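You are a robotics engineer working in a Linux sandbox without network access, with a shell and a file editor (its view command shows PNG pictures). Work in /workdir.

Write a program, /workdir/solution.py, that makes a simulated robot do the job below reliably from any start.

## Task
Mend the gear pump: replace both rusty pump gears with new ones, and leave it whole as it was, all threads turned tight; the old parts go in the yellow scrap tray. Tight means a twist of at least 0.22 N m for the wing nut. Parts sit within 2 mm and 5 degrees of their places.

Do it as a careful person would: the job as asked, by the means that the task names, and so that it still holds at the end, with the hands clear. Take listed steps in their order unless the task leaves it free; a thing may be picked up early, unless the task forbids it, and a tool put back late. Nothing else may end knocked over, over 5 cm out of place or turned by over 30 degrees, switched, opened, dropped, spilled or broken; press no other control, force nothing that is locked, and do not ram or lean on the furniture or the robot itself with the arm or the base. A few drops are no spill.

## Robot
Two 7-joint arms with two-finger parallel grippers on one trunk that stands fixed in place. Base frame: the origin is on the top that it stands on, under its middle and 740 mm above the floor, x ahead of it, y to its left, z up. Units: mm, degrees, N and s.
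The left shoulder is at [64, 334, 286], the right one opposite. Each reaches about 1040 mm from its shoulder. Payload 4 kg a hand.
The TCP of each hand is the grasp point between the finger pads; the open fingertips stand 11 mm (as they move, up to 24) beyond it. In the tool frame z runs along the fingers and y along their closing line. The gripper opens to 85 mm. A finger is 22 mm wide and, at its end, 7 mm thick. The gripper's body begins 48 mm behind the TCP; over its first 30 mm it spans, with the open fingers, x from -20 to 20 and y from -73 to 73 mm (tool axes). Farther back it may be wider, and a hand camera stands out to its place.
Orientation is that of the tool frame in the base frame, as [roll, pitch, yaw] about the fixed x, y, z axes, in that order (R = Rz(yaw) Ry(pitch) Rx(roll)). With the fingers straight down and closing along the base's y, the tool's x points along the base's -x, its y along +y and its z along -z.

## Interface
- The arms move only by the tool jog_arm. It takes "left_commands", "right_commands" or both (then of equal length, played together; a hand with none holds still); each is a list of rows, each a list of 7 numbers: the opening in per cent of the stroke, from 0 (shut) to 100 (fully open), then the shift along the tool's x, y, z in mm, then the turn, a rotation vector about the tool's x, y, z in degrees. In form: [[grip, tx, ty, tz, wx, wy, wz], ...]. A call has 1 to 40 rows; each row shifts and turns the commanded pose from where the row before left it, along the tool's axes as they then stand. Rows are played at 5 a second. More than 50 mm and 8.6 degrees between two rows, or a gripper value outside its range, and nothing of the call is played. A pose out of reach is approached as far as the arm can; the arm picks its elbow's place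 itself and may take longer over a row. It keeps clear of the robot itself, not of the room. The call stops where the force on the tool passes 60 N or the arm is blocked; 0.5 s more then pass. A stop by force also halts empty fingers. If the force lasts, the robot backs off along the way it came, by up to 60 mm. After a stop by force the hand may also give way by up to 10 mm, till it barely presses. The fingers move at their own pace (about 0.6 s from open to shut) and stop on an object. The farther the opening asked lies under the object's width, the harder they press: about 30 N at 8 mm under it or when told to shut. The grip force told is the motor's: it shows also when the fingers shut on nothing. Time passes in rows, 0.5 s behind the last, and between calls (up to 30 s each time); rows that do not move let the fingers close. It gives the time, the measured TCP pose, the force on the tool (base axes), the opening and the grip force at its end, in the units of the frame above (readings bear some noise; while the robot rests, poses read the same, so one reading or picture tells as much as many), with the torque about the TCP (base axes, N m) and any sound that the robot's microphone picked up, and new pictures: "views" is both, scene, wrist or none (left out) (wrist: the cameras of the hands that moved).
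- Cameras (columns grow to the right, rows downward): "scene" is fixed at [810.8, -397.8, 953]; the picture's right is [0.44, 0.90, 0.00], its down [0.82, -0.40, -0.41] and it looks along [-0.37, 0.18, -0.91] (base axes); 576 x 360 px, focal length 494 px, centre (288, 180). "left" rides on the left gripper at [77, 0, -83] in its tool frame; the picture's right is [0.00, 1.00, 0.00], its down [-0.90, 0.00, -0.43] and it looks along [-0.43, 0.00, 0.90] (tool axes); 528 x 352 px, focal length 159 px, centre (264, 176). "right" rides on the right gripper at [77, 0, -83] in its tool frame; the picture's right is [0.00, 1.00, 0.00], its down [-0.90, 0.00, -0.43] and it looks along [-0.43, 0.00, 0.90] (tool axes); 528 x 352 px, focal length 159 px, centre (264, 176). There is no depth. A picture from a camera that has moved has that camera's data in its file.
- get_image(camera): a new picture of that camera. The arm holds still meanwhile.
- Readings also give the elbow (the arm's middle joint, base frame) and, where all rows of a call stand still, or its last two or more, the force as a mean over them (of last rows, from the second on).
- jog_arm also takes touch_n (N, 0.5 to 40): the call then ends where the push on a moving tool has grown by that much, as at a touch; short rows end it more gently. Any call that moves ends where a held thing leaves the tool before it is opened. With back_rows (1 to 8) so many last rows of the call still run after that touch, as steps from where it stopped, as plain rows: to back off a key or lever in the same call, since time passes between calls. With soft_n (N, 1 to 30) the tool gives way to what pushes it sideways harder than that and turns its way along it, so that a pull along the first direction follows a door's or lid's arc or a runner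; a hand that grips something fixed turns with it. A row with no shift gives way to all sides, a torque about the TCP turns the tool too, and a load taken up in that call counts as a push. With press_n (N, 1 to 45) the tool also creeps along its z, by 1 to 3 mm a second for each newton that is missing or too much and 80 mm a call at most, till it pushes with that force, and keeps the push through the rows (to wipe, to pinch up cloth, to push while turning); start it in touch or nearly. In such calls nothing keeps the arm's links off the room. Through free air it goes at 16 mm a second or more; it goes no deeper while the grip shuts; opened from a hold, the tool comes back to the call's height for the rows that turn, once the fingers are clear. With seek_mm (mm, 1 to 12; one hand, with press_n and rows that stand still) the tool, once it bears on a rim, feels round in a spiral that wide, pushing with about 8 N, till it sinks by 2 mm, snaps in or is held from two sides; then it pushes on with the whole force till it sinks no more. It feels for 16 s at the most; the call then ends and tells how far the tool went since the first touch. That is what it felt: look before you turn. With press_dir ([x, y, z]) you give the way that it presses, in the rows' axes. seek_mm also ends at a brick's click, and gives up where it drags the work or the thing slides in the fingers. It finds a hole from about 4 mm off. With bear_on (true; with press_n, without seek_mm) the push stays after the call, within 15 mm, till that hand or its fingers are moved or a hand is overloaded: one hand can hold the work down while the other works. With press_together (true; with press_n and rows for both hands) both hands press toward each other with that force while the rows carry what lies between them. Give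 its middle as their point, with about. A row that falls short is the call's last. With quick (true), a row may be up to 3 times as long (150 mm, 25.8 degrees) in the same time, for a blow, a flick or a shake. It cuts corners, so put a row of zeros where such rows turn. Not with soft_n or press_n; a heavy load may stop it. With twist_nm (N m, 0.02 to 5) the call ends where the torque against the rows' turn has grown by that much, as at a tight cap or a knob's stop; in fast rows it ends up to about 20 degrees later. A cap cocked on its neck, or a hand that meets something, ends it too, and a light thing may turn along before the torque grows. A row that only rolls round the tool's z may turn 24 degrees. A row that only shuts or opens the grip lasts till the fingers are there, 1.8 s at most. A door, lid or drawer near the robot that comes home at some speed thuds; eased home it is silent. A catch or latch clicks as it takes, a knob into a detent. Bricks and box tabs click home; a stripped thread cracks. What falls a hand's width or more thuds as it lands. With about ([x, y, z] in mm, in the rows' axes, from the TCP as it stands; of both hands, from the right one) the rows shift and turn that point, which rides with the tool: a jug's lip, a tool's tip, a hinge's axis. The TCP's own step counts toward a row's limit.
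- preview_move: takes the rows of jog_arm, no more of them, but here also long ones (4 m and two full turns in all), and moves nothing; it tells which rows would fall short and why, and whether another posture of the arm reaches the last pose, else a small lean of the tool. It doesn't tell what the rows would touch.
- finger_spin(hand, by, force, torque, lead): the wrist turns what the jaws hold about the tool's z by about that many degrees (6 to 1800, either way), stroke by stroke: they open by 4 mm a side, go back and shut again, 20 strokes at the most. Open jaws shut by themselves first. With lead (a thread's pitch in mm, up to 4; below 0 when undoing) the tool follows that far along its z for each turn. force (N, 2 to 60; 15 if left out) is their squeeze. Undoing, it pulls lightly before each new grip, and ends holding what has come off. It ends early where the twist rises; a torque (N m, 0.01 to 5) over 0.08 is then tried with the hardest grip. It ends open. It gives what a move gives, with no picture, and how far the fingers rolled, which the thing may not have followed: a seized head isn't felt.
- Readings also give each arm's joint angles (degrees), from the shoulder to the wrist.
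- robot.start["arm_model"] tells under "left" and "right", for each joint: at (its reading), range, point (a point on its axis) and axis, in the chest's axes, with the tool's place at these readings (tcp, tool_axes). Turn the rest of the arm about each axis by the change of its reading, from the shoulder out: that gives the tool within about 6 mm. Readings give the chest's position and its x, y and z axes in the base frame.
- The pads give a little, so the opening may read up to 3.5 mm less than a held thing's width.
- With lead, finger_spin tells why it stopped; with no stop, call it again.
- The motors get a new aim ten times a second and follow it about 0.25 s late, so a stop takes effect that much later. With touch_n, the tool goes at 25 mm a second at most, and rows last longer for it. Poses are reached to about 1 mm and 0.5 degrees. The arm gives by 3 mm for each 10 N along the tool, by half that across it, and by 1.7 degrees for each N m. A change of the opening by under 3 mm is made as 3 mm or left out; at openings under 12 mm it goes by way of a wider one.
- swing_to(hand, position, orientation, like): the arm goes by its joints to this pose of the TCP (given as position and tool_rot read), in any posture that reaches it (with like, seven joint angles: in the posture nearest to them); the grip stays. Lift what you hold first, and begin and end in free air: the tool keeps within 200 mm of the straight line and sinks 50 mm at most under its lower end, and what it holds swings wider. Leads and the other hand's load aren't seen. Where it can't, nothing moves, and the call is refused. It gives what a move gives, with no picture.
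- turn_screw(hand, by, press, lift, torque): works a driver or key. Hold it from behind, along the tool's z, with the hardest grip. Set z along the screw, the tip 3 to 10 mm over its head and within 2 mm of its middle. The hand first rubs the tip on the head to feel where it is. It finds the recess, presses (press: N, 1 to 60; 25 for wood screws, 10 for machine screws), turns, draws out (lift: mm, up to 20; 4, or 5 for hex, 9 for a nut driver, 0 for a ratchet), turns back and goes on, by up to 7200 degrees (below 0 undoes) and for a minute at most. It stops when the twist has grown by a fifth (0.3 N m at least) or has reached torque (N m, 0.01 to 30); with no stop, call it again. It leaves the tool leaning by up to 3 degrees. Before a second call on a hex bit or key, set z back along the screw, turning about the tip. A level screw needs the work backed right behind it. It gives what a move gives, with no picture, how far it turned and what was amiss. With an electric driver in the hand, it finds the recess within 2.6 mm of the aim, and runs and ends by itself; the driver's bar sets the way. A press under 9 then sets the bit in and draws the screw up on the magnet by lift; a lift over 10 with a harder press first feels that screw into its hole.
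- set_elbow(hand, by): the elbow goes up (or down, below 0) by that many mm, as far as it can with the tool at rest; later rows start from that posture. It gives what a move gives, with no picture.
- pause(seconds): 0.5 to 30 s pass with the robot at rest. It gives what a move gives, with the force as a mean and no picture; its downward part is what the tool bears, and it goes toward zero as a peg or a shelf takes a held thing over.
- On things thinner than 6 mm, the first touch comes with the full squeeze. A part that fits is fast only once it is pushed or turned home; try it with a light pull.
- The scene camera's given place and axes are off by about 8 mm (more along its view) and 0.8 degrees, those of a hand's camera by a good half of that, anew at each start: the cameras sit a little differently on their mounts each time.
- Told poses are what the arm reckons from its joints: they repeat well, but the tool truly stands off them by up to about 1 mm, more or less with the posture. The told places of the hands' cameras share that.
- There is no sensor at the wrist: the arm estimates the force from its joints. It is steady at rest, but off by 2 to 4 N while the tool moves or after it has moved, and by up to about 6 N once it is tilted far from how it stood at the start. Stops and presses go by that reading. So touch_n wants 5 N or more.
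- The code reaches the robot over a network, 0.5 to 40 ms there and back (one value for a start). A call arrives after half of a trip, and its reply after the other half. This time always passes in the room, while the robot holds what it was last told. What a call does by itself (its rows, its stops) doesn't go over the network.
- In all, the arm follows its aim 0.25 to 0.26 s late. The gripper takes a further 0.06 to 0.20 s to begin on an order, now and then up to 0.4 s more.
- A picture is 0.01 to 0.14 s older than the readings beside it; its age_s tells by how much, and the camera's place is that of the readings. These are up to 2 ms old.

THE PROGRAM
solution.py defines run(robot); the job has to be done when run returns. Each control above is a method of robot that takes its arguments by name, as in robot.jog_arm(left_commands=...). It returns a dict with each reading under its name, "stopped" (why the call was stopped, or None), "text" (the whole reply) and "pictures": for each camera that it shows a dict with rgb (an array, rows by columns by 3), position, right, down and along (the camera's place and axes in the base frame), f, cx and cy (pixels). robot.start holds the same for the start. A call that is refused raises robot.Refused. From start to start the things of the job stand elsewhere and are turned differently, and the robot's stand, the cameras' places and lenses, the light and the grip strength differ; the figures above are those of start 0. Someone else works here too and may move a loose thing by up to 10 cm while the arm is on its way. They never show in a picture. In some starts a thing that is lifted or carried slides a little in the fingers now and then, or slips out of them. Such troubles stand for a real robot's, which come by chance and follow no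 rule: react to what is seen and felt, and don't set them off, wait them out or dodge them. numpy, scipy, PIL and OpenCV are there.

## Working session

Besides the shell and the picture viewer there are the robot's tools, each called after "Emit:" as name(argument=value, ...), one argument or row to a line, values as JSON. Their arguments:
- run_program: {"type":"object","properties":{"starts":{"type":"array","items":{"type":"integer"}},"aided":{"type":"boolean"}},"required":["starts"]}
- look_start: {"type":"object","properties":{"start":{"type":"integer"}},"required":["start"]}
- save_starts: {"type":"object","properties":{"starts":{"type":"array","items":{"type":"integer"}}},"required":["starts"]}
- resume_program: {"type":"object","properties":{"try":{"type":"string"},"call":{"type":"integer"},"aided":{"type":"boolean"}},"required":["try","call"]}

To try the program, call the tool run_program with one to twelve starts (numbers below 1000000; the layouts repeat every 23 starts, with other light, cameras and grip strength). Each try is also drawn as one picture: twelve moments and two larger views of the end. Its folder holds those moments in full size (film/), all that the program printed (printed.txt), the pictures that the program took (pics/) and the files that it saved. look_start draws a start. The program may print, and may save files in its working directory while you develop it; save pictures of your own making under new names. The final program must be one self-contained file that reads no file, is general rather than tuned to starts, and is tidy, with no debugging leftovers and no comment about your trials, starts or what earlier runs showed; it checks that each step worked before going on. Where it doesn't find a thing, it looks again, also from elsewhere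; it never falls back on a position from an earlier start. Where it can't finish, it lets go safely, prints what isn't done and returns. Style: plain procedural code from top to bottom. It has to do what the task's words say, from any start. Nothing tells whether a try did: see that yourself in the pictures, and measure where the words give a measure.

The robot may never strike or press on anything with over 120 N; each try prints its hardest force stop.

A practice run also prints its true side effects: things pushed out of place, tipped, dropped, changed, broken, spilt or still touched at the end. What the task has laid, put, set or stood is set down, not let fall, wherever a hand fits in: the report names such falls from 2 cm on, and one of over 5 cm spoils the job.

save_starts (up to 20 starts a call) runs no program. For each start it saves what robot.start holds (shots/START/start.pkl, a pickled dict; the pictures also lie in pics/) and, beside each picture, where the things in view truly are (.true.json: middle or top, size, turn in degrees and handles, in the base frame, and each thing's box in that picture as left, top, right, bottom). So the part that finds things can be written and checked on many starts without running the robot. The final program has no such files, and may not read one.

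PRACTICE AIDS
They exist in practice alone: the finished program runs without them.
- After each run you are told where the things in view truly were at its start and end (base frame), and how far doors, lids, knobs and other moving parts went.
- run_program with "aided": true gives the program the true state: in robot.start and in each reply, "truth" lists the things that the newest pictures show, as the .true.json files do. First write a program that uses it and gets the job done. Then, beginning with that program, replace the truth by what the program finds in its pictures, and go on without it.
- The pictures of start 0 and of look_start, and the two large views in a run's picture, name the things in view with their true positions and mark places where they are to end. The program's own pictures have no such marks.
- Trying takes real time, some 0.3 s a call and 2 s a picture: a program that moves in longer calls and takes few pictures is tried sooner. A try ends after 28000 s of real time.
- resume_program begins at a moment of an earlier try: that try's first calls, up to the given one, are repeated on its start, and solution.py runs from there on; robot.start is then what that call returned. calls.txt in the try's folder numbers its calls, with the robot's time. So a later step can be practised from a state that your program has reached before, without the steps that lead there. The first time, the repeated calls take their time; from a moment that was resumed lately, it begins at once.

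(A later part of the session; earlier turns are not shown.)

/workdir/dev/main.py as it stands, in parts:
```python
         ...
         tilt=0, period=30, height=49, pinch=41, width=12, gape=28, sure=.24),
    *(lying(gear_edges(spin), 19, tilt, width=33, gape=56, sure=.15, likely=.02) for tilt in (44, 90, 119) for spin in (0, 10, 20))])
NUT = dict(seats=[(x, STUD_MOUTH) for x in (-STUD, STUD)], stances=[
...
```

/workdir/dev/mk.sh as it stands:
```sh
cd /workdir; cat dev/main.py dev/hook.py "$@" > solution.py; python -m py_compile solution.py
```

```bash
cd /workdir && sed -n 520,930p dev/main.py
```

```text
               for share, step in ((.9, 15), (.55, 3), (.25, 3), (0, 3)))


def grip(robot, opening):
    hand['opening'] = opening
    jog(robot, [np.zeros(6)], hand['aim'])


def roll(robot, by, lead=0., per=22.5, rest=0, **options):
    """Turns the upright hand about its axis, rising by lead for each degree."""
    count = int(np.ceil(abs(by) / per))
    rows = [np.array([0, 0, -lead, 0, 0, -1]) * by / count] * count + [np.zeros(6)] * rest
    return jog(robot, rows, hand['aim'] + [0, 0, lead * by, by, 0, 0], **options)


def take_posture(robot):
    """Swings the right arm into a posture in which the hand rolls far."""
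    for position in ([500, -300, 300], [460, -400, 340], [560, -380, 380]):
        try:
            hand['reply'] = robot.swing_to(hand='right', position=position, orientation=[180, 0, 180],
                                           like=[-15, 30, -30, 95, 20, 65, 140])
            hand['aim'] = measured()
            return
        except robot.Refused as refusal:
            print('swing refused:', refusal)
    raise Unfinished('the right arm does not get into its posture')


def travel(robot, xy, z, yaw):
    """Takes the empty hand over a place, leaning if it has to."""
    rise_to(robot, HOVER)
    move(robot, upright(xy, z, yaw, lean_for(xy, [z], yaw)))


def facing(xy, yaw=0., period=180):
    """The hand's handiest yaw at a place for a thing turned so; the half turn if that is past the wrist's range."""
    handy = -180 if abs(xy - NADIR - spot(SHOULDER)) > 215 else -50
    yaws = wrap(yaw, period) + period * np.arange(-12, 13)
    yaws = yaws[(yaws > -285) & (yaws < 25)]
    return min(yaws, key=lambda y: abs(y - handy)) if len(yaws) else facing(xy, yaw, 180)


def peer(robot, xy, yaw=None, z=HOVER):
    """A view of a place from nearly straight above, or from as near to that as the arm reaches."""
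    yaw = facing(xy) if yaw is None else yaw
    xy -= 1j * max(local(scene['board'], xy).imag - 160, 0)     # keeps clear of what stands behind the board
    poses = (upright(xy + share * (spot(scene['board']) - xy) + (aside - 1.8 * lean) * heading(yaw), z, yaw, lean)
             for share in np.linspace(0, 1, 11) for aside in (NADIR, NADIR / 2, 0) for lean in sorted(range(-14, 31, 2), key=abs))
    if reading('joint angles')[5] < 0:      # the wrist has flipped over in a leaning grip
        travel(robot, 500 - 300j, 280, hand['aim'][3])
        take_posture(robot)
    rise_to(robot, HOVER)
    move(robot, next(filter(in_reach, poses)))
    return look(robot)


def holding():
    return hand['opening'] == 0 and reading('opening') > 3


# ---------------------------------------------------------------- finding things

def park_left_hand(robot):
    turned = Rotation.from_euler('xyz', robot.start['left_tool_rot'], degrees=True)
    parked = np.array([450., 170., 470.])
    shift = turned.inv().apply(parked - robot.start['left_position']) / 8
    reply = robot.jog_arm(left_commands=[[100, *map(float, shift), 0, 0, 0]] * 8)
    if np.linalg.norm(parked - reply['left_position']) > 40:
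        raise Unfinished('the left hand does not get out of the way')


def overlook(robot):
    """Finds the pump roughly from high up; gives the view that shows it."""
    for xy in (500 - 230j, 400 - 350j, 560 - 100j, 350 - 100j):
        travel(robot, xy, 240, -90)
        view = look(robot)
        pose, mark = red_base(view)
        if mark > .2:
            scene['pump'] = np.r_[pose[:2], TOP, pose[3]]
            return view
    raise Unfinished('the pump is not found')


def find_tray(view):
    xy = level_map(spot(scene['board']), 900, 500, 3)
    patches = blobs(at_level(view, tints(view), xy, TRAY_RIM)[..., 1] > .5, xy, 600)
    if not patches:
        raise Mishap('the tray is not found')
    scene['tray'] = outline_pose(patches[0])


def find_board(view):
    scene['board'], mark = match([view], BOARD, scene.get('board', scene['pump']), 40, 3, step=2)
    if mark < .08:
        raise Mishap('the board is not found')
    find_tray(view)


def survey(robot):
    """Finds the pump, calibrates the hand camera on it, and finds the board and the tray."""
    for turn in (0, 15, 8):
        try:
            views = [overlook(robot)]
            for aside, yaw in ((0, 0), (NADIR, 0), (NADIR, -90), (NADIR, -180), (0, -180), (NADIR, -270)):
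                travel(robot, spot(scene['pump']) + aside * heading(yaw + turn), HOVER, yaw + turn)
                views.append(look(robot))
            mount, pump, mark = calibrate(views, scene['pump'])
            if mark < .25:
                raise Mishap('the views of the pump do not agree')
            hand['mount'], scene['pump'] = mount, pump
            return find_board(aimed(views[0], mount))
        except Mishap as mishap:
            print('survey:', mishap)
    raise Unfinished('the pump, its board and the tray could not be measured')


def pump_stays(view):
    pose, mark = match([view], BASE, scene['pump'], 9, 4, step=2)
    return mark > .12 and abs(spot(pose) - spot(scene['pump'])) < 6 and abs(pose[3] - scene['pump'][3]) < 3.5


def find_pump(robot):
    """Measures the pump anew, as it stands loose on the board; gives the view."""
    covered = any('rails' in part and part['seat'] for part in scene['parts'])
    for _ in range(3):
        view = peer(robot, spot(scene['pump']), facing(spot(scene['pump']), scene['pump'][3]))
        rough, mark = match([view], BASE, scene['pump'], 16, 12, step=2)
        if mark > .22:
            scene['pump'] = match([view], STUDS if covered else OPENED, rough, 2, 1, step=1)[0]
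            for part in scene['parts']:
                if part['seat']:
                    part['pose'] = seat_pose(part['seat'])
            return view
        find_board(overlook(robot))
    raise Mishap('the pump is not seen well')


def examine(robot, part, xy):
    """The likeliest lying stance and pose of a part near a place, seen from four sides, and their score."""
    yaw = facing(xy)
    views = [peer(robot, xy + aside * heading(yaw), yaw) for aside in (100j, -100, -100j, 50)]
    views = [dict(view, mask=cv2.dilate(mask_of(view, part) * standing_out(view, views, xy), np.ones((3, 3)))) for view in views]
    fits = []
    for z in np.unique(ground(xy + circle(20))):
        for stance in part['stances'][1:]:
            pose, mark = match(views, stance['model'], np.r_[xy.real, xy.imag, z, 0], 27, 180, step=3)
            points, heights = placed(stance['model'][:, 0], pose[None])
            sunk = np.maximum(ground(points) - heights, 0).mean()
            fits.append((stance, pose, mark - .02 * max(sunk - 2, 0)))
    return max(fits, key=lambda fit: fit[2])


def search(robot, part):
    """Looks for a gear or a nut in any stance, around its last place and then all over the board."""
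    board = [spot(within(scene['board'], x + y, 0)) for y in (-45j, 70j) for x in (85, 255, -85, -215)]
    rounds = [(xy, closely) for closely in (False, True) for xy in board]
    if part['pose'] is not None:
        part['lost at'] = spot(part['pose'])
    if 'lost at' in part:
        rounds = [(part['lost at'] + aside * heading(facing(part['lost at'])), True) for aside in (-20, -120, 90)] + rounds
    part.update(part['stances'][0], pose=None, seat=None, astray=False)
    known = [spot(p['pose']) for p in scene['parts'] if p['pose'] is not None and p['colour'] is part['colour']]
    tried = list(part['blanks'])
    for xy, closely in rounds:
        view = peer(robot, xy, z=170)
        hint, mark = scan(view, part, xy, 240, known + part['blanks'][1:])
        if mark > .8 * part['sure']:
            pose, mark = scan(peer(robot, spot(hint)), part, spot(hint), 50, known)
            if mark > part['sure']:
                part['pose'] = pose
                sight(robot, part)
                return
        best = -1
        for hint in glimpses(view, part) if closely else []:
            if best < .12 and all(abs(hint - other) > 20 for other in tried) and all(abs(hint - other) > 10 for other in known):
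                tried.append(hint)
                stance, pose, mark = examine(robot, part, hint)
                if mark > max(best, stance['likely']) and all(abs(spot(pose) - other) > 12 for other in known):
                    best, found = mark, dict(stance, pose=pose)
        if best > -1:
            part.update(found)
            return
    raise Unfinished(f"the {part['name']} is not found")


def search_flat(robot, part):
    """Looks for the plate or the cover, however it lies, from its last place outwards.

    Gives its pose with lean and tip, and whether it is the wrong way up.
    """
    last, fits = spot(part['pose']), []
    board = [spot(within(scene['board'], x + y, 0)) for y in (-80j, 60j) for x in (-240, -80, 80, 240)]
    for xy in [last] + sorted(board, key=lambda place: abs(place - last)):
        yaw = facing(xy)
        views = [peer(robot, xy + aside * heading(yaw), yaw, 170) for aside in (90j, -50, -90j, 50)]
        pose, mark = match_askew(views, part['model'], xy)
        face = placed(part['model'][:, 0] * [.6, .6, 0] + [0, 0, part['height']], pose[None])
        coloured = np.mean([at_level(view, mask_of(view, part), *face) for view in views]) > .4
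        note('ASKEW', part['name'], pose, mark, coloured)
        fits.append((mark * coloured, pose, part['colour'] is RED and score(views, BORES, pose[None])[0] > .35))
        if mark * coloured > .45:
            break
    mark, pose, overturned = max(fits, key=lambda fit: fit[0])
    if mark < .33:
        raise Unfinished(f"the {part['name']} is not found")
    part.update(pose=pose[:4], seat=None, astray=True)
    return pose, overturned


def sight(robot, part):
    """Measures an upright part from straight above its last place; tells whether it is there."""
    xy = spot(part['pose'])
    view = peer(robot, xy, facing(xy, part['pose'][3], part['period']))
    pose, mark = match([view], part['model'], part['pose'], 7, min(part['period'] / 2, 30))
    if mark > part['sure']:
        part['pose'] = pose
    return mark > part['sure']


def locate(robot, part):
    """Makes sure of where a part is and how it stands; a stray plate or cover is first brought back to its rails."""
    if part['seat']:
        find_pump(robot)
        return
    for _ in range(TRIES):
        if part['pose'] is not None and not part['astray'] and not part['tilt'] and sight(robot, part):
            return
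        if 'rails' not in part:
            search(robot, part)
            return
        retrieve(robot, part)
    raise Mishap(f"the {part['name']} does not stay on its rails")


def bare_spot(robot, part, wish, apart):
    """A pose on the bare board in line with the wished one, so far apart from other parts."""
    view = look(robot)
    xy = spot(scene['board']) + level_map(0, 620, 240, 2) * heading(scene['board'][3])
    odd = (np.abs(at_level(view, tints(view), xy, TOP)) > [.09, .15, .5]).any(2)
    room = 2 * cv2.distanceTransform(1 - odd.astype(np.uint8), cv2.DIST_L2, 5)
    good = (room > 22) & ~inside(scene['pump'], xy, 280, 200) & (local(scene['board'], xy).real > -80)
    for other in scene['parts']:
        if other is not part and other['pose'] is not None and not other['seat']:
            good &= np.abs(xy - spot(other['pose'])) > apart
    if not good.any():
        raise Mishap('no bare place is in view')
    off = xy[good] - spot(wish)
    best = xy[good][np.hypot(off.real, 4 * off.imag).argmin()]
    return np.array([best.real, best.imag, TOP, wish[3]])


def tray_spot(robot, part):
    """A pose on the tray's floor, clear of its walls and of what lies in it."""
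    view = look(robot)
    xy = level_map(spot(scene['tray']), 400, 400, 2)
    yellow = np.all([at_level(view, tints(view), xy, z)[..., 1] > .4 for z in (TRAY_FLOOR, TRAY_RIM)], axis=0)
    room = 2 * cv2.distanceTransform(yellow.astype(np.uint8), cv2.DIST_L2, 5)
    good = room > np.clip(room.max() - 1, 23, 42 if part['tilt'] else 29)
    if not good.any():
        raise Mishap('no room is seen in the tray')
    best = xy[good][np.abs(xy[good] - spot(SHOULDER)).argmin()]
    return np.array([best.real, best.imag, TRAY_FLOOR, part['hold'][2] - 180])


# ---------------------------------------------------------------- handling parts

def crowding(part, pose, opening, shift=0., rise=0.):
    """How much stands in the way of the fingers and the hand, for a grip shifted and raised so on a part at this pose."""
    strip = level_map(shift + 1 + 1j, 26, opening + 30, 2)
    fingers, body = strip[np.abs(strip.imag) > part['width'] / 2 + 1], level_map(shift + 3 + 3j, 48, 156, 6).ravel()
    taper = .6 * np.maximum(np.abs(fingers.imag) - part['width'] / 2 - 8, 0)
    xy, z = np.r_[fingers, body], part['pinch'] + rise + np.r_[taper - 4, np.full(len(body), 60)]
    return in_the_way(*placed(np.c_[xy.real, xy.imag, z], pose[None]), part)


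def shoves_for(part, pose):
    """Ways to shove a part to where there is room, the best first: where the fingertips start, how low, and their shift."""
    flat = 'rails' in part and np.abs(pose[4:]).max() < 10
    (rim,), (heights,) = placed(part['model'][:, 0], pose[None])
    middle, plans = spot(pose), []
    for way in heading(np.arange(0, 360, 15)):
        behind = middle + way * (((rim - middle) / way).real.min() - 13)
        floor = skyline(behind + way * level_map(8, 36, 26, 2), part).max() + 2
        too_high = floor > heights[np.argsort(np.abs(rim - behind))[:12]].max() - 3
        for far in (30, 60):
            goal = middle + far * way
            cost = (sum(in_the_way(rim + share * far * way, TOP + 3, part) for share in (.25, .5, .75, 1)) + far / 300
                    + crowding(part, upright(goal, TOP, pose[3]), part['gape']) + 9 * ~inside(scene['board'], goal, 620, 250))
            plans.append((cost + 30 * too_high + 3, behind, floor, way * (far + 12)))
            plans.append((cost + 9 * (not flat), middle, pose[2], way * far))
    return [plan[1:] for plan in sorted(plans, key=lambda plan: plan[0])]


def shove(robot, part, pose):
    """Moves a hemmed-in part with the shut fingers, pressed on its top or from behind."""
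    start, floor, shift = shoves_for(part, pose)[3 * part['shoves'] % 12]
    top = placed(part['model'][:, 0], pose[None])[1].max()
    note('SHOVE', part['name'], start == spot(pose), np.round(start), floor, np.round(shift))
    part.update(shoves=part['shoves'] + 1, misses=0, astray=True)
    hand['opening'] = 0
    travel(robot, start, max(HOVER, top + 45), facing(start, np.angle(shift, deg=True) + 90))
    if (move(robot, raised(hand['aim'], top + 22 - hand['aim'][2]), 10, touch_n=10)
            or move(robot, raised(hand['aim'], floor + 8 - hand['aim'][2]), 2, 0, touch_n=7)):
        move(robot, raised(hand['aim'], -3 if start == spot(pose) and hand['aim'][2] < top + 11 else 3), 3, 0)
    move(robot, hand['aim'] + [shift.real, shift.imag, 0, 0, 0, 0], 4, 0, touch_n=25 if start == spot(pose) else 10)
    rise_to(robot, HOVER + 20, 10)
    grip(robot, 40)


def retrieve(robot, part):
    """Brings the plate or the cover back to its rails from wherever and however it lies."""
    for _ in range(TRIES):
        pose, overturned = search_flat(robot, part)
        grips = [(opening, shift, rise) for rise in (0, .3 * part['height']) for opening in (part['gape'], part['width'] + 7)
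                 for shift in sorted(range(-30, 31, 10), key=abs) if crowding(part, pose, opening, shift, rise) < .02]
        note('GRIPS', len(grips), grips[:4])
        if len(grips) > 2 * part['misses'] and part['misses'] < 3:
            break
        shove(robot, part, pose)
    else:
        raise Unfinished(f"there is no room to grip the {part['name']}")
    hand['opening'], shift, rise = grips[2 * part['misses']]
    yaw = facing(spot(pose), pose[3])
    sense = heading(yaw - pose[3]).real
    goal, before = (np.r_[pose[:3] + axes_at(pose[None])[0] @ [shift, 0, z], yaw, sense * pose[4:]]
                    for z in (part['pinch'] + rise, part['height'] + 25))
    above = raised(before, max(HOVER + 30 - before[2], 10))
    part['misses'] += 1
    move(robot, above)
    if move(robot, before, 10, touch_n=10) or move(robot, goal, 3, .6, touch_n=9) and measured()[2] > goal[2] + 4:
        raise Mishap(f"the fingers met something at the {part['name']}")
    grip(robot, 0)
    if abs(reading('opening') - part['width']) > 3.5:
        raise Mishap(f"the {part['name']} is not gripped well")
    part.update(hold=np.array([-sense * shift, goal[2] - measured()[2] - part['pinch'] - rise, 0, 0]), misses=0, shoves=0)
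    move(robot, raised(hand['aim'], 30), 5)
    rise_to(robot, above[2])
    straighten(robot)
    if overturned:
        turn_over(robot, part)
    else:
        park(robot, part)


def next_grip(part):
    """The grip with most room that is still untried: its crowding, its turn from the proper one and its opening."""
    if part['seat'] or 'rails' in part:
        return 0, 0, part['gape']
    grips = (0, part['gape']), (90, 2 * np.abs(part['model'][:, 0, 0]).max() + 14), (0, part['width'] + 10)
    grips = [(crowding(part, part['pose'] + [0, 0, 0, turn], opening), turn, opening) for turn, opening in grips]
    return sorted(grips, key=lambda choice: choice[0])[part['misses'] % 3]


def pick(robot, part):
    """Takes a part in whatever stance it is; tells whether it sits upright and square in the fingers."""
    locate(robot, part)
    if not part['seat'] and 'rails' not in part and (part['misses'] > 2 or part['misses'] and next_grip(part)[0] > .3):
        shove(robot, part, part['pose'])
        locate(robot, part)
    _, turn, hand['opening'] = next_grip(part)
    note('GRIPS', next_grip(part))
    xy, foot = spot(part['pose']), part['pose'][2]
    yaw = facing(xy, part['pose'][3] + turn, 180 if turn else part['period'])
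    lean = lean_for(xy, (foot + part['pinch'], OVER + part['pinch']), yaw)
    move(robot, upright(xy, max(HOVER, foot + part['height'] + 14), yaw, lean))
    if move(robot, upright(xy, foot + part['height'] + 14, yaw, lean), 10, touch_n=10):
        part['misses'] += 1
        raise Mishap(f"the hand met something over the {part['name']}")
    view = look(robot)
    if not (pump_stays(view) if part['seat'] else match([view], part['model'], part['pose'], 3, 0, 4)[1] > .7 * part['sure']):
        raise Mishap(f"the {part['name']} has moved")
    goal = upright(xy, foot + part['pinch'], yaw, lean)
    part['misses'] += 1
    ease_down(robot, goal, touch_n=9)
    if measured()[2] > goal[2] + 4:
        raise Mishap(f"the fingers met something at the {part['name']}")
    grip(robot, 0)
    if not holding():
        part['blanks'].append(xy)
    if not holding() or abs(reading('opening') - part['width']) > 3.5 and not turn:
        raise Mishap(f"the {part['name']} is not gripped well")
    here = measured()
    twist = wrap(part['pose'][3] - here[3], part['period'])
    part.update(hold=np.array([local(here, spot(part['pose'])).real, foot - here[2], twist, lean]), misses=0, shoves=0, blanks=[])
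    return not part['tilt'] and abs(twist) < 45


def hand_for(part, pose):
    """The hand's pose that has the held part at this pose."""
    along, below, twist, lean = part['hold']
    yaw = pose[3] - twist + part['period'] * round((hand['aim'][3] - pose[3] + twist) / part['period'])
    if part['period'] == 30 or not -285 < yaw < 25:
        yaw = facing(spot(pose), pose[3] - twist, part['period'])
    xy = spot(pose) - along * heading(yaw)
    return upright(xy, pose[2] - below, yaw, lean_for(xy, [OVER + part['pinch']], yaw, lean))


def carry(robot, part, goal):
    """Lifts the held part straight out and takes it over the goal."""
    level = OVER - part['hold'][1]
    part['seat'] = None
    rise_to(robot, min(hand['aim'][2] + 30, level), 5)
    rise_to(robot, level)
    move(robot, hand_for(part, np.r_[goal[:2], OVER, goal[3]]), 25)
    if not holding():
        raise Mishap(f"the {part['name']} is not in the hand")


def check_hold(view, part):
    """Measures how far the held part's top has slid down in the fingers, and allows for it."""
    here, heights = measured(), part['model'][:, 0, 2]
```

```bash
cd /workdir && sed -n 930,1300p dev/main.py; cat dev/hook.py dev/inj.py dev/st.py dev/torture.py dev/x6.py dev/lg.sh
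```

```text
    here, heights = measured(), part['model'][:, 0, 2]
    along, below, twist, _ = part['hold']
    gripped = within(here, along, here[2] + below, twist)
    pose, mark = match([view], part['model'][heights > heights.max() - 12], gripped - [0, 0, 7, 0], 0, 0, 10, .5)
    note('hold', pose[2] - gripped[2], mark)
    slide = max(gripped[2] - pose[2], 0) if mark > .27 else 0
    part['hold'][1] -= slide
    return slide


def lower(robot, part, goal, depth, force=8):
    """Lowers the held part till it bears; tells how high over the goal it stopped."""
    target = hand_for(part, goal)
    if not move(robot, raised(target, -depth), 2, 0, touch_n=force):
        raise Mishap(f"the {part['name']} met no support")
    return measured()[2] - target[2]


def release(robot, part, pose):
    """Lets go of a part that has been set down."""
    part.update(pose=pose, hold=None, astray=False)
    grip(robot, min(reading('opening') + 17, 85))
    rise_to(robot, min(hand['aim'][2] + 25, HOVER), 5)
    rise_to(robot, HOVER)


def set_down(robot, part, goal):
    """Sets the held part on a level support, which it meets early if it has slid in the fingers."""
    carry(robot, part, goal)
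    if not move(robot, raised(hand_for(part, goal), 21), 10, touch_n=10):
        lower(robot, part, goal, 12)
    if measured()[2] - hand_for(part, goal)[2] > (28 if 'rails' in part else 18):
        raise Mishap(f"something is under the {part['name']}")
    release(robot, part, goal)


def tip_up(robot, part):
    """Turns the held, lying part towards upright, with the hand leaning out over the table's edge."""
    wish = within(scene['board'], -88j, TOP, -90)
    carry(robot, part, within(wish, 40, TOP))
    goal = bare_spot(robot, part, wish, 90)
    if abs(part['hold'][2]) > 45:
        set_down(robot, part, goal)
        return
    carry(robot, part, goal)
    move(robot, upright(spot(goal), hand['aim'][2], hand['aim'][3], min(hand['aim'][4] + part['tilt'], 78)), 20)
    if move(robot, raised(hand['aim'], TOP + 32 - hand['aim'][2]), 10, touch_n=12):
        raise Mishap(f"something is under the {part['name']}")
    if not move(robot, raised(hand['aim'], -34), 2, 0, touch_n=7):
        raise Mishap(f"the {part['name']} met no support")
    release(robot, part, goal + [0, 0, 0, 90])
    part.update(part['stances'][0])


def turn_over(robot, part):
    """Lays the held cover across the board's edge, takes it by its end from beside the table and rolls it over."""
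    place = min((within(scene['board'], x - 115j, TOP, -90) for x in (-50, 0, 50)), key=lambda pose: crowding(part, pose, 130, 25))
    set_down(robot, part, place)
    part['astray'], hand['opening'] = True, part['gape']
    goal = upright(spot(within(place, 25, 0)), TOP + 15, place[3], 84)
    move(robot, raised(goal, HOVER - goal[2]), 20)
    if move(robot, raised(goal, 25), 10, touch_n=12) or move(robot, goal, 3, touch_n=9):
        raise Mishap(f"the fingers met something at the {part['name']}")
    grip(robot, 0)
    rise_to(robot, HOVER, 10)
    jog(robot, [[0, 0, 0, 0, 0, 12]] * 15, hand['aim'] * [1, 1, 1, 1, -1, -1] - [0, 0, 0, 180, 0, 0])
    if not move(robot, raised(hand['aim'], goal[2] + 30 - HOVER), 10, touch_n=12):
        move(robot, raised(hand['aim'], -36), 2, 0, touch_n=8)
    release(robot, part, place)
    part['astray'] = True
    straighten(robot)


def park(robot, part):
    """Lays the held part aside: on its rails if it has any, else on the bare board."""
    if 'rails' in part:
        set_down(robot, part, within(scene['board'], part['rails'], RAIL_TOP))
    elif part['tilt']:
        tip_up(robot, part)
    else:
        wish = within(scene['board'], 116j, TOP)
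        carry(robot, part, within(wish, -40 - 20j, TOP))
        set_down(robot, part, bare_spot(robot, part, wish, 65))


def pick_upright(robot, part):
    """Takes a part squarely, first setting it right if it lies or is hemmed in."""
    for _ in range(TRIES):
        if pick(robot, part):
            return
        park(robot, part)
    raise Mishap(f"the {part['name']} does not stand up")


def fit(robot, part, seat, entry):
    """Lowers the held part into its seat in the pump, which it enters at the height entry."""
    carry(robot, part, seat_pose(seat))
    view = look(robot)
    if not pump_stays(view):
        raise Mishap('the pump has moved')
    if check_hold(view, part) > 6:
        raise Mishap(f"the {part['name']} has slid in the fingers")
    ease_down(robot, raised(hand_for(part, seat_pose(seat)), entry + 4 - seat[1]), touch_n=9)
    shifts = [0, 1, -1, 1j, -1j, 0, 0, 1.4 + 1.4j, -1.4 - 1.4j, 1.4 - 1.4j, -1.4 + 1.4j, 2.5, -2.5]
    twists = np.array([0, 0, 0, 0, 0, 1, -1, 0, 0, 0, 0, 0, 0]) * (6 if part['period'] == 30 else 1)
    for attempt, (shift, twist) in enumerate(zip(shifts, twists)):
        goal = seat_pose((seat[0] + shift, seat[1], seat[2] + twist))
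        if attempt:
            move(robot, raised(hand['aim'], 4), 3, 0)
            move(robot, raised(hand_for(part, goal), hand['aim'][2] - hand_for(part, goal)[2]), 3, .8)
        short = lower(robot, part, goal, 9)
        if 'rails' in part and 3.3 < short < entry - seat[1] - 8:       # it is on the studs, but binds
            short = lower(robot, part, goal, 9, 15)
        if short < 3.3 or short - check_hold(look(robot), part) < 3.3:
            break
    else:
        raise Mishap(f"the {part['name']} does not go into its seat")
    release(robot, part, seat_pose(seat))
    pose, mark = match([find_pump(robot)], part['model'], seat_pose(seat), 2, min(part['period'] / 2, 30))
    if mark < .6 * part['sure']:
        raise Mishap(f"the {part['name']} is not seen in its seat")
    part.update(pose=pose, seat=(seat[0], seat[1], pose[3] - scene['pump'][3]))


def recover(robot, part):
    """Leaves the hand empty and clear after a mishap."""
    if part['hold'] is not None:
        grip(robot, 0)
        if holding():
            park(robot, part)
            return
        part.update(pose=within(measured(), 0, TOP), hold=None, seat=None)
    part['astray'] = not part['seat']
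    if hand['opening'] == 0:
        grip(robot, min(max(reading('opening') + 17, 30), 85))
    rise_to(robot, HOVER, 10)
    straighten(robot)


def let_go(robot):
    """Sets down whatever the hand still holds, and takes the hand clear."""
    if holding():
        move(robot, raised(hand['aim'], 5 - hand['aim'][2]), 3, 0, touch_n=8)
    grip(robot, min(reading('opening') + 17, 85))
    rise_to(robot, 200, 10)


def persist(robot, part, step, *details):
    """Does a step with a part, starting it over after a mishap."""
    for attempt in range(TRIES):
        try:
            if attempt:
                recover(robot, part)
            return step(robot, part, *details)
        except Mishap as mishap:
            print(f"{part['name']}: {mishap}")
    raise Unfinished(f"the {part['name']} could not be handled")


# ---------------------------------------------------------------- wing nuts

def clasp(robot, nut, yaw):
    """Grips a nut on its stud anew, with the hand at this yaw."""
    grip(robot, 50)
    if abs(yaw - hand['aim'][3]) > 10:
        roll(robot, yaw - hand['aim'][3])
    move(robot, upright(spot(seat_pose(nut['seat'])), NUT_SEAT + nut['out'] * LEAD + nut['pinch'], yaw), 3, .5)
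    grip(robot, 0)
    if abs(reading('opening') - nut['width']) > 3:
        raise Mishap('the wing nut is not gripped well')


def come_to_nut(robot, nut, lowest):
    """Measures a nut on its stud and grips it, with the hand's yaw just above lowest."""
    rise_to(robot, HOVER)
    hand['opening'] = 50
    view = find_pump(robot)
    pose, mark = match([view], nut['model'], seat_pose((nut['seat'][0], NUT_SEAT + nut['out'] * LEAD)), 1, 90, step=1)
    if mark < .6 * nut['sure']:
        if nut['out'] > THREAD - 400:
            nut['seat'] = None
        raise Mishap('the wing nut is not seen on its stud')
    goal = upright(spot(seat_pose(nut['seat'])), pose[2] + nut['pinch'], (pose[3] - lowest) % 180 + lowest)
    move(robot, raised(goal, HOVER - goal[2]))
    if not pump_stays(look(robot)):
        raise Mishap('the pump has moved')
    if ease_down(robot, goal, touch_n=9):
        raise Mishap('the fingers met something at the wing nut')
    clasp(robot, nut, goal[3])


def turn_nut(robot, nut, by, **options):
    """Turns the gripped nut along its thread, out if by is above zero; tells whether it met resistance."""
    before = hand['aim'][3]
    resisted = roll(robot, by, LEAD, **options)
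    nut['out'] = max(nut['out'] + hand['aim'][3] - before, 0)
    return resisted


def comes_free(robot):
    """Pulls lightly on the gripped nut, and stays up if it follows."""
    height, force = measured()[2], reading('ft_force')[2]
    jog(robot, [[0, 0, -1.75, 0, 0, 0]] * 2 + [np.zeros(6)] * 2, raised(hand['aim'], 3.5))
    note('pull', measured()[2] - height, reading('ft_force')[2], force)
    if measured()[2] - height > 1.6 and reading('ft_force')[2] > -8:
        return True
    jog(robot, [[0, 0, 3.5, 0, 0, 0]], raised(hand['aim'], -3.5))
    return False


def unscrew(robot, nut):
    """Turns a nut off its stud. Its last part goes in small steps, as a loose nut may jam when turned on."""
    come_to_nut(robot, nut, -272)
    while THREAD - nut['out'] > 60:
        by = min(max(-90 - hand['aim'][3], 5), THREAD - 54 - nut['out'])
        if turn_nut(robot, nut, by, twist_nm=.6 if nut['out'] else 1.):
            raise Mishap('the wing nut resists')
        if hand['aim'][3] > -105:
            clasp(robot, nut, hand['aim'][3] - 180)
    for _ in range(40):
        turn_nut(robot, nut, 20, per=10, twist_nm=.6)
        if comes_free(robot):
            note('free at', nut['out'])
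            nut['hold'] = np.array([0., -nut['pinch'], 0., 0.])
            return
        if hand['aim'][3] > 0:
            clasp(robot, nut, hand['aim'][3] - 180)
    raise Unfinished('a wing nut does not come off')


def snug(robot, nut):
    """Turns on by degrees till the nut bears firmly; tells whether it does."""
    twists = [0., 0.]
    for _ in range(45):
        turn_nut(robot, nut, -.7 if twists[-1] > .35 else -1.5, rest=2)
        twists.append(reading('ft_torque')[2])
        if np.mean(twists[-3:]) > .52:
            note('snug', np.round(twists, 2).tolist(), hand['aim'][3], nut['out'])
            return True
    note('not snug', twists)
    return False


def screw_on(robot, nut):
    """Turns a nut that rests on its stud down till it is tight; tells whether it then sits on the cover."""
    loose = nut['out'] >= THREAD
    come_to_nut(robot, nut, -160)
    if loose:
        move(robot, raised(hand['aim'], -1.5), 3, 0)
    for stroke in range(30):
        by = -185 - hand['aim'][3]
        if by < -1 and turn_nut(robot, nut, by, per=22.5 if nut['out'] > 500 else 10, twist_nm=.5) and snug(robot, nut):
            break
        if hand['aim'][3] < -170:
            if loose and stroke >= 1:
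                loose = comes_free(robot)
                if loose:
                    nut.update(hold=np.array([0., -nut['pinch'], 0., 0.]), seat=None)
                    raise Mishap('the wing nut has not caught its thread')
            clasp(robot, nut, hand['aim'][3] + 180)
    else:
        raise Unfinished('a wing nut does not come tight')
    grip(robot, 50)
    rise_to(robot, HOVER, 10)
    pose, mark = match([find_pump(robot)], nut['model'], seat_pose((nut['seat'][0], NUT_SEAT + 3)), 0, 90, 6, 1)
    note('tight', pose, mark)
    return pose[2] < NUT_SEAT + 3 or nut['out'] < 400


# ---------------------------------------------------------------- the job

def take_off(robot, part):
    """Lays a part aside, and sees that it stays there."""
    if 'out' in part and part['seat']:
        unscrew(robot, part)
    else:
        pick(robot, part)
    park(robot, part)
    locate(robot, part)


def in_tray(robot, part):
    locate(robot, part)
    find_tray(peer(robot, spot(scene['tray']), z=170))
    return inside(scene['tray'], spot(part['pose']), 140, 110)


def throw_out(robot, part):
    if not part['seat'] and in_tray(robot, part):
        return
    pick(robot, part)
    carry(robot, part, np.r_[scene['tray'][:2] - [70, 0], 0, part['hold'][2] - 180])
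    set_down(robot, part, tray_spot(robot, part))
    if not in_tray(robot, part):
        raise Mishap(f"the {part['name']} is not in the tray")


def put_in(robot, part, seat, entry):
    find_pump(robot)
    pick_upright(robot, part)
    fit(robot, part, seat, entry)


def fasten(robot, nut, x):
    if not nut['seat']:
        put_in(robot, nut, (x, STUD_MOUTH, 0), STUD_TOP)
        nut['out'] = THREAD
    if not screw_on(robot, nut):
        take_off(robot, nut)
        raise Mishap('the wing nut stuck above the cover')


def new_part(name, kind, colour, seat=None, **more):
    part = dict(kind, **kind['stances'][0], name=name, colour=colour, seat=seat, pose=seat and seat_pose(seat),
                hold=None, astray=False, misses=0, shoves=0, blanks=[], **more)
    scene['parts'].append(part)
    return part


def mend(robot):
    park_left_hand(robot)
    take_posture(robot)
    survey(robot)
    nuts = [new_part('wing nut', NUT, STEEL, (x, NUT_SEAT, 0), out=0.) for x in (-STUD, STUD)]
    cover = new_part('cover', COVER, RED, (0, COVER_SEAT, 0))
    plate = new_part('wear plate', PLATE, BRONZE, (0, PLATE_SEAT, 0))
    rusty = [new_part('rusty gear', GEAR, RUST, (x, GEAR_SEAT, 0)) for x in (-SHAFT, SHAFT)]
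    fresh = [new_part('new gear', GEAR, STEEL) for _ in range(2)]

    for gear in fresh:
        persist(robot, gear, search)
    for gear in fresh:
        if inside(within(scene['board'], (cover['rails'] + plate['rails']) / 2, 0), spot(gear['pose']), 170, 250):
            persist(robot, gear, take_off)
    for part in nuts + [cover, plate]:
        persist(robot, part, take_off)
    for gear in rusty:
        persist(robot, gear, throw_out)

    persist(robot, fresh[0], put_in, (-SHAFT, GEAR_SEAT, 0), PLATE_SEAT)
    persist(robot, fresh[1], put_in, (SHAFT, GEAR_SEAT, 15 - fresh[0]['seat'][2]), PLATE_SEAT)
    persist(robot, plate, put_in, (0, PLATE_SEAT, 0), STUD_TOP)
    persist(robot, cover, put_in, (0, COVER_SEAT, 0), STUD_TOP)
    for nut, x in zip(nuts, (-STUD, STUD)):
        persist(robot, nut, fasten, x)
    for gear in rusty:      # in case one has been knocked out of the tray
        persist(robot, gear, throw_out)
    travel(robot, spot(scene['pump']), 240, -180)


def note(*words):
    pass


def run(robot):
    hand.update(reply=robot.start, opening=85., mount=np.zeros(6))
    hand['aim'] = measured()
    scene['parts'] = []
    try:
        mend(robot)
        print('The pump is mended.')
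    except (Mishap, Unfinished, robot.Refused) as reason:
        print(f"The pump is not mended, as {reason}. In their seats:", [part['name'] for part in scene['parts'] if part['seat']])
        try:
            let_go(robot)
        except (Mishap, robot.Refused) as trouble:
            print('The hand is not clear:', trouble)


# ======== development hook (not part of the final program)
import pickle as _pk, inspect as _in, time as _tm
np.set_printoptions(precision=1, suppress=True, linewidth=220)
_L = open('log.txt', 'w'); _D = {'n': 0, 'truth': None}
def note(*w):
    print(f"{hand['reply']['t']:6.1f}", *[np.round(x, 2) if isinstance(x, float) else x for x in w], file=_L, flush=True)
def _who():
    return '-'.join([f.function for f in _in.stack(0) if f.function in globals() and not f.function.startswith('_') and f.function not in ('run', 'mend', 'persist', 'look', 'jog', 'match', 'note')][:2][::-1])
class _Proxy:
    def __init__(s, r): s.r = r; s.start = r.start; s.Refused = r.Refused
    def __getattr__(s, k): return getattr(s.r, k)
    def get_image(s, camera):
        q = s.r.get_image(camera=camera); _D['n'] += 1; _D['truth'] = q.get('truth')
        st = {'scene': {**scene, 'parts': [{k: v for k, v in p.items() if k not in ('model', 'stances')} for p in scene['parts']]}, 'mount': hand['mount'], 'aim': hand['aim']}
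        _pk.dump({'pic': q['pictures'][camera], 'r': {k: v for k, v in hand['reply'].items() if k != 'pictures'}, 'truth': q.get('truth'), 'state': st}, open(f"s{_D['n']:03d}_{_who()}.pkl", 'wb'))
        return q
    def jog_arm(s, **k):
        q = s.r.jog_arm(**k)
        ex = [l for l in q['text'].split('\n') if not l.startswith(('left_', 'right_', 'chest', 't:', 'right joints allow', 'left joints allow'))]
        if ex and 'changed by as much as was asked' not in str(ex): note('  jog', _who(), q['right_position'], q['right_ft_force'], q['right_ft_torque'][2], q['right_opening'], str(ex)[:170])
        if 'after' in _D: _D['after'](s.r, q, k)
        return q
_best_of = best_of
def best_of(view, model, poses, steps):
    t0 = _tm.process_time(); pose, mark = _best_of(view, model, poses, steps)
    names = {id(st['model']): (n, st['tilt']) for n, k in (('gear', GEAR), ('wing', NUT), ('plate', PLATE), ('cover', COVER)) for st in k['stances']}
    names.update({id(STUDS): ('body', 'S'), id(OPENED): ('body', 'O'), id(BOARD): ('board', 0)})
    n, tl = names.get(id(model), (None, 0)); err = ''
    if tl and not isinstance(tl, str) and len(view) > 1: return pose, mark
    if n and _D['truth']:
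        c = [t for t in _D['truth'] if n in t['name'] and (n != 'gear' or t['name'].endswith('gear')) and 'foot_top_z' in t]
        if c:
            t = min(c, key=lambda t: abs(spot(t['centre']) - spot(pose)))
            err = f"err {pose[0]-t['centre'][0]:.1f} {pose[1]-t['centre'][1]:.1f} {pose[2]-t['foot_top_z'][0]:.1f} {wrap(pose[3]-t['yaw'], 30 if n == 'gear' else 180):.1f}" + (f" tilt {t['tilt']}" if t['tilt'] else '')
    if n: note(f"s{_D['n']:03d}", _who().replace('-best_of', ''), n, tl or '', pose, f'{mark:.2f}', err, f'{_tm.process_time()-t0:.1f}s' if _tm.process_time() - t0 > 1 else '')
    return pose, mark
_examine = examine
def examine(robot, part, xy):
    st, pose, mark = _examine(robot, part, xy)
    c = [t for t in _D['truth'] or [] if part['name'].split()[-1] == t['name'].split()[-1]]
    t = min(c, key=lambda t: abs(spot(t['centre']) - spot(pose))) if c else None
    note(f"s{_D['n']:03d} EXAMINE", np.round(xy), st['tilt'], pose, f'{mark:.2f}', t and (t['centre'], t['tilt'])); return st, pose, mark
_calibrate = calibrate
def calibrate(v, p):
    r = _calibrate(v, p); note('cal', np.round(r[0], 2).tolist(), np.round(r[1], 2).tolist(), r[2]); return r
_lower = lower
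def lower(robot, part, goal, depth, *f):
    e = (measured() - hand_for(part, goal)); r = _lower(robot, part, goal, depth, *f)
    note('LOWER', part['name'], 'off', e[[0, 1, 3]], 'then', (measured() - hand_for(part, goal))[:2], 'short', float(r), 'hold', part['hold'], 'F', reading('ft_force')); return r
_persist = persist
def persist(robot, part, step, *d):
    note('==', step.__name__, part['name']); return _persist(robot, part, step, *d)
_recover = recover
def recover(robot, part):
    note('!! recover', part['name'], measured(), reading('opening')); return _recover(robot, part)
_run = run
def run(robot):
    _run(_Proxy(robot)); print('t', hand['reply']['t'])

# ---- injected slip-outs (development only): SLIPS[(name, nth hold)] = ('z'|'xy', mm)
SLIPS = {}; _D.update(holds={}, cur=None)
_jog_arm = _Proxy.jog_arm
def _slipping(s, **k):
    held = [p for p in scene.get('parts', []) if p['hold'] is not None]
    if not held or 'right_commands' not in k: _D['cur'] = None; return _jog_arm(s, **k)
    p = held[0]
    if _D['cur'] is None:
        n = _D['holds'][p['name']] = _D['holds'].get(p['name'], 0) + 1
        _D['cur'] = {'slip': SLIPS.get((p['name'], n)), 'z': 0., 'xy': 0.}
    c = _D['cur']
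    if c['slip']:
        rows = k['right_commands']
        for i, r in enumerate(rows):
            c['z'] += max(-r[3], 0); c['xy'] += np.hypot(r[1], r[2])
            if c[c['slip'][0]] >= c['slip'][1]:
                op = min((p['width'] + 7) / .85, 100); c['slip'] = None
                q = _jog_arm(s, right_commands=rows[:i + 1] + [[op] + r[1:], [op] + [0] * 6, [0] * 7])
                note('SLIP', p['name'], q['right_position']); return dict(q, stopped='the held thing left the tool')
    return _jog_arm(s, **k)
_Proxy.jog_arm = _slipping
_search = search
def search(robot, part):
    _search(robot, part)
    c = [t for t in _D['truth'] or [] if part['name'].split()[-1] == t['name'].split()[-1] and 'tilt' in t]
    t = min(c, key=lambda t: abs(spot(t['centre']) - spot(part['pose']))) if c else None
    note('FOUND', part['name'], part['tilt'], part['pose'], t and (t['name'], t['centre'], t['tilt'], t['foot_top_z']))

def restore(robot):
    hand['mount'] = np.array([-2.61, 3.99, -2.74, -0.22, 0.02, -0.16]); hand['opening'] = 30
    scene.update(pump=np.array([526.62, -183.3, 12.0, 0.16]), board=np.array([526.29, -194.05, 12.0, 0.01]), tray=np.array([736.29, -141.05, 12.0, 0.0]))
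    P = []
    P.append(new_part('wing nut', NUT, STEEL, None, out=2186.0)); P[-1].update(pose=np.array([526.6, -77.84, 12.0, -12.73]), astray=False)
    P.append(new_part('wing nut', NUT, STEEL, None, out=2166.0)); P[-1].update(pose=np.array([591.98, -78.95, 12.0, 0.93]), astray=False)
    P.append(new_part('cover', COVER, RED, None)); P[-1].update(pose=np.array([361.17, -119.77, 22.0, -0.07]), astray=False)
    P.append(new_part('wear plate', PLATE, BRONZE, None)); P[-1].update(pose=np.array([438.0, -194.23, 12.0, 0.0]), astray=True)
    P.append(new_part('rusty gear', GEAR, RUST, (-15.0, 31.0, 0.0))); P[-1].update(pose=np.array([511.62, -183.34, 31.0, 0.16]), astray=False)
    P.append(new_part('rusty gear', GEAR, RUST, (15.0, 31.0, 0.0))); P[-1].update(pose=np.array([541.62, -183.26, 31.0, 0.16]), astray=False)
    P.append(new_part('new gear', GEAR, STEEL, None)); P[-1].update(pose=np.array([696.19, -261.0, 12.0, 28.17]), astray=False)
    P.append(new_part('new gear', GEAR, STEEL, None)); P[-1].update(pose=np.array([688.97, -340.29, 12.0, 9.85]), astray=False)
    return P
SEED = 2

# ---- torture: slips at random places along the way between the pump and a part's resting place
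RANGE = (30, 60)
_rng = np.random.default_rng(SEED)
def _truth_of(part, xy):
    c = [t for t in _D['truth'] or [] if t['name'].startswith(part['name'].split()[0][:3]) and t['name'].endswith(part['name'].split()[-1]) or part['name'] in t['name']]
    return c and min(c, key=lambda t: abs(spot(t['centre']) - xy))
def slip_between(robot, part, a, b):
    u = (a - b) / abs(a - b); off = _rng.uniform(*RANGE)
    if _rng.random() < .5: a, b, off = b, a, off
    else: off = abs(a - b) - off
    carry(robot, part, np.r_[a.real, a.imag, 0, part['pose'][3]])
    far = max(off, 12)
    _D['cur'] = {'slip': ('xy', far), 'z': 0., 'xy': 0.}
    carry(robot, part, np.r_[b.real, b.imag, 0, part['pose'][3]])
def trial(robot, part, a, b, state):
    if state:
        state.clear(); pick_upright(robot, part); slip_between(robot, part, a or spot(part['pose']), b)
    else:
        if 'rails' not in part: pick_upright(robot, part); park(robot, part)
        locate(robot, part)

RANGE = (0, 1)
def slip_between(robot, part, a, b):
    carry(robot, part, np.r_[a.real, a.imag, 0, 0])
    _D['cur'] = {'slip': ('xy', max(_rng.random() * abs(b - a) - 20, 1)), 'z': 0., 'xy': 0.}
    carry(robot, part, np.r_[b.real, b.imag, 0, 0])
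def trial(robot, part, a, b, state, then, *more):
    if state:
        pick_upright(robot, part); state.clear(); slip_between(robot, part, a or spot(part['pose']), b or spot(part['pose']))
    then(robot, part, *more)
def stand(robot, part):
    pick_upright(robot, part); park(robot, part); locate(robot, part)
def home(robot, part, xy):
    pick_upright(robot, part); set_down(robot, part, np.r_[xy.real, xy.imag, TOP, 0])
def mend(robot):
    P = restore(robot); nuts, (cover, plate), rusty, fresh = P[:2], P[2:4], P[4:6], P[6:]
    C = spot(scene['pump'])
    persist(robot, plate, locate)
    for k in range(NN):
        a, b = (None, C + _rng.choice([-43, 43]))[::_rng.choice([-1, 1])]
        persist(robot, nuts[k % 2], trial, a, b, [1], stand)
    for k in range(NR):
        persist(robot, rusty[k % 2], trial, C + 15 * (-1) ** (k + 1), spot(scene['tray']) - 40, [1], throw_out)
    for gear in rusty:
        persist(robot, gear, throw_out)
    for k in range(NG):
        persist(robot, fresh[0], trial, None, C - 15, [1], home, 670 - 265j)
NN, NR, NG = 0, 6, 8
cd /workdir; grep -E "SLIP|FOUND|GRIPS|SHOVE|!!|jog|EXAM" runs/$1_*/log.txt | grep -v "GRIPS (0, 0" | grep -v "heard: thud'\]" | sed 's/wear plate/P/; s/  */ /g' | grep -v "recover.* 0.0$" | cut -c1-${2:-125}
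```

```bash
cd /workdir && sed -i 's/sure=.15, likely=.02)/sure=.15, likely=.03)/' dev/main.py && sh dev/mk.sh dev/inj.py dev/st.py dev/torture.py dev/x6.py && echo ok
```

```text
ok
```

Emit:
resume_program(
  try="026_start1034",
  call=251,
  aided=true,
)

```text
start 1034: the program ran to its end; ended at 1540 s after 716 calls; force stops 0; side effects: gp gear1 on the floor; gp worn1 on the floor; gp worn0 was dropped, not set down; picture: runs/034_start1034/film.png
truly, at the start (base frame, mm): new pump gear middle [695.0, -261.0, 37.0], turned 119.0 degrees; new pump gear middle [688.0, -340.0, 37.0], turned 130.0 degrees; bronze wear plate middle [525.0, -183.0, 64.0], turned 0.0 degrees; red pump cover middle [525.0, -183.0, 79.0], turned 0.0 degrees; wing nut middle [482.0, -183.0, 97.0], turned 0.0 degrees; wing nut middle [568.0, -183.0, 97.0], turned 0.0 degrees; scrap top [740.0, -140.0, 16.0], turned 0.0 degrees; gear pump leaflet middle [633.0, 120.0, 133.0], turned 8.0 degrees; red pump body middle [525.0, -183.0, 56.0], turned 0.0 degrees; gear pump job board middle [525.0, -195.0, 11.0], turned 0.0 degrees
truly, at the end (base frame, mm): new pump gear middle [766.0, -344.0, 37.0], turned 165.0 degrees; new pump gear middle [742.0, -376.0, -723.0], turned 164.0 degrees; bronze wear plate middle [360.0, -204.0, 26.0], turned 0.0 degrees; red pump cover middle [360.0, -120.0, 33.0], turned 0.0 degrees; wing nut middle [519.0, -73.0, 23.0], turned -27.0 degrees; wing nut middle [591.0, -79.0, 23.0], turned 1.0 degrees; rusty pump gear middle [651.0, -154.0, 37.0], turned -37.0 degrees; rusty pump gear middle [719.0, -815.0, -723.0], turned -173.0 degrees; scrap top [389.0, -1215.0, -716.0], turned -144.0 degrees; red pump body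 middle [525.0, -184.0, 56.0], turned 0.0 degrees; gear pump job board middle [525.0, -195.0, 11.0], turned 0.0 degrees; gear pump leaflet middle [633.0, 120.0, 133.0], turned 8.0 degrees
rusty gear: the held thing left the tool
rusty gear: the fingers met something at the rusty gear
rusty gear: the held thing left the tool
rusty gear: the held thing left the tool
rusty gear: a place is out of reach
rusty gear: a place is out of reach
rusty gear: a place is out of reach
rusty gear: a place is out of reach
rusty gear: the arm fell short of its aim
rusty gear: the arm fell short of its aim
rusty gear: the held thing left the tool
rusty gear: the arm fell short of its aim
rusty gear: the arm fell short of its aim
rusty gear: the arm fell short of its aim
rusty gear: the fingers met something at the rusty gear
rusty gear: the arm fell short of its aim
rusty gear: the arm fell short of its aim
rusty gear: the arm fell short of its aim
rusty gear: the arm fell short of its aim
rusty gear: the arm fell short of its aim
rusty gear: the arm fell short of its aim
rusty gear: the held thing left the tool
rusty gear: the tray is not found
The pump is not mended, as the rusty gear could not be handled. In their seats: []
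t 1540.1
```

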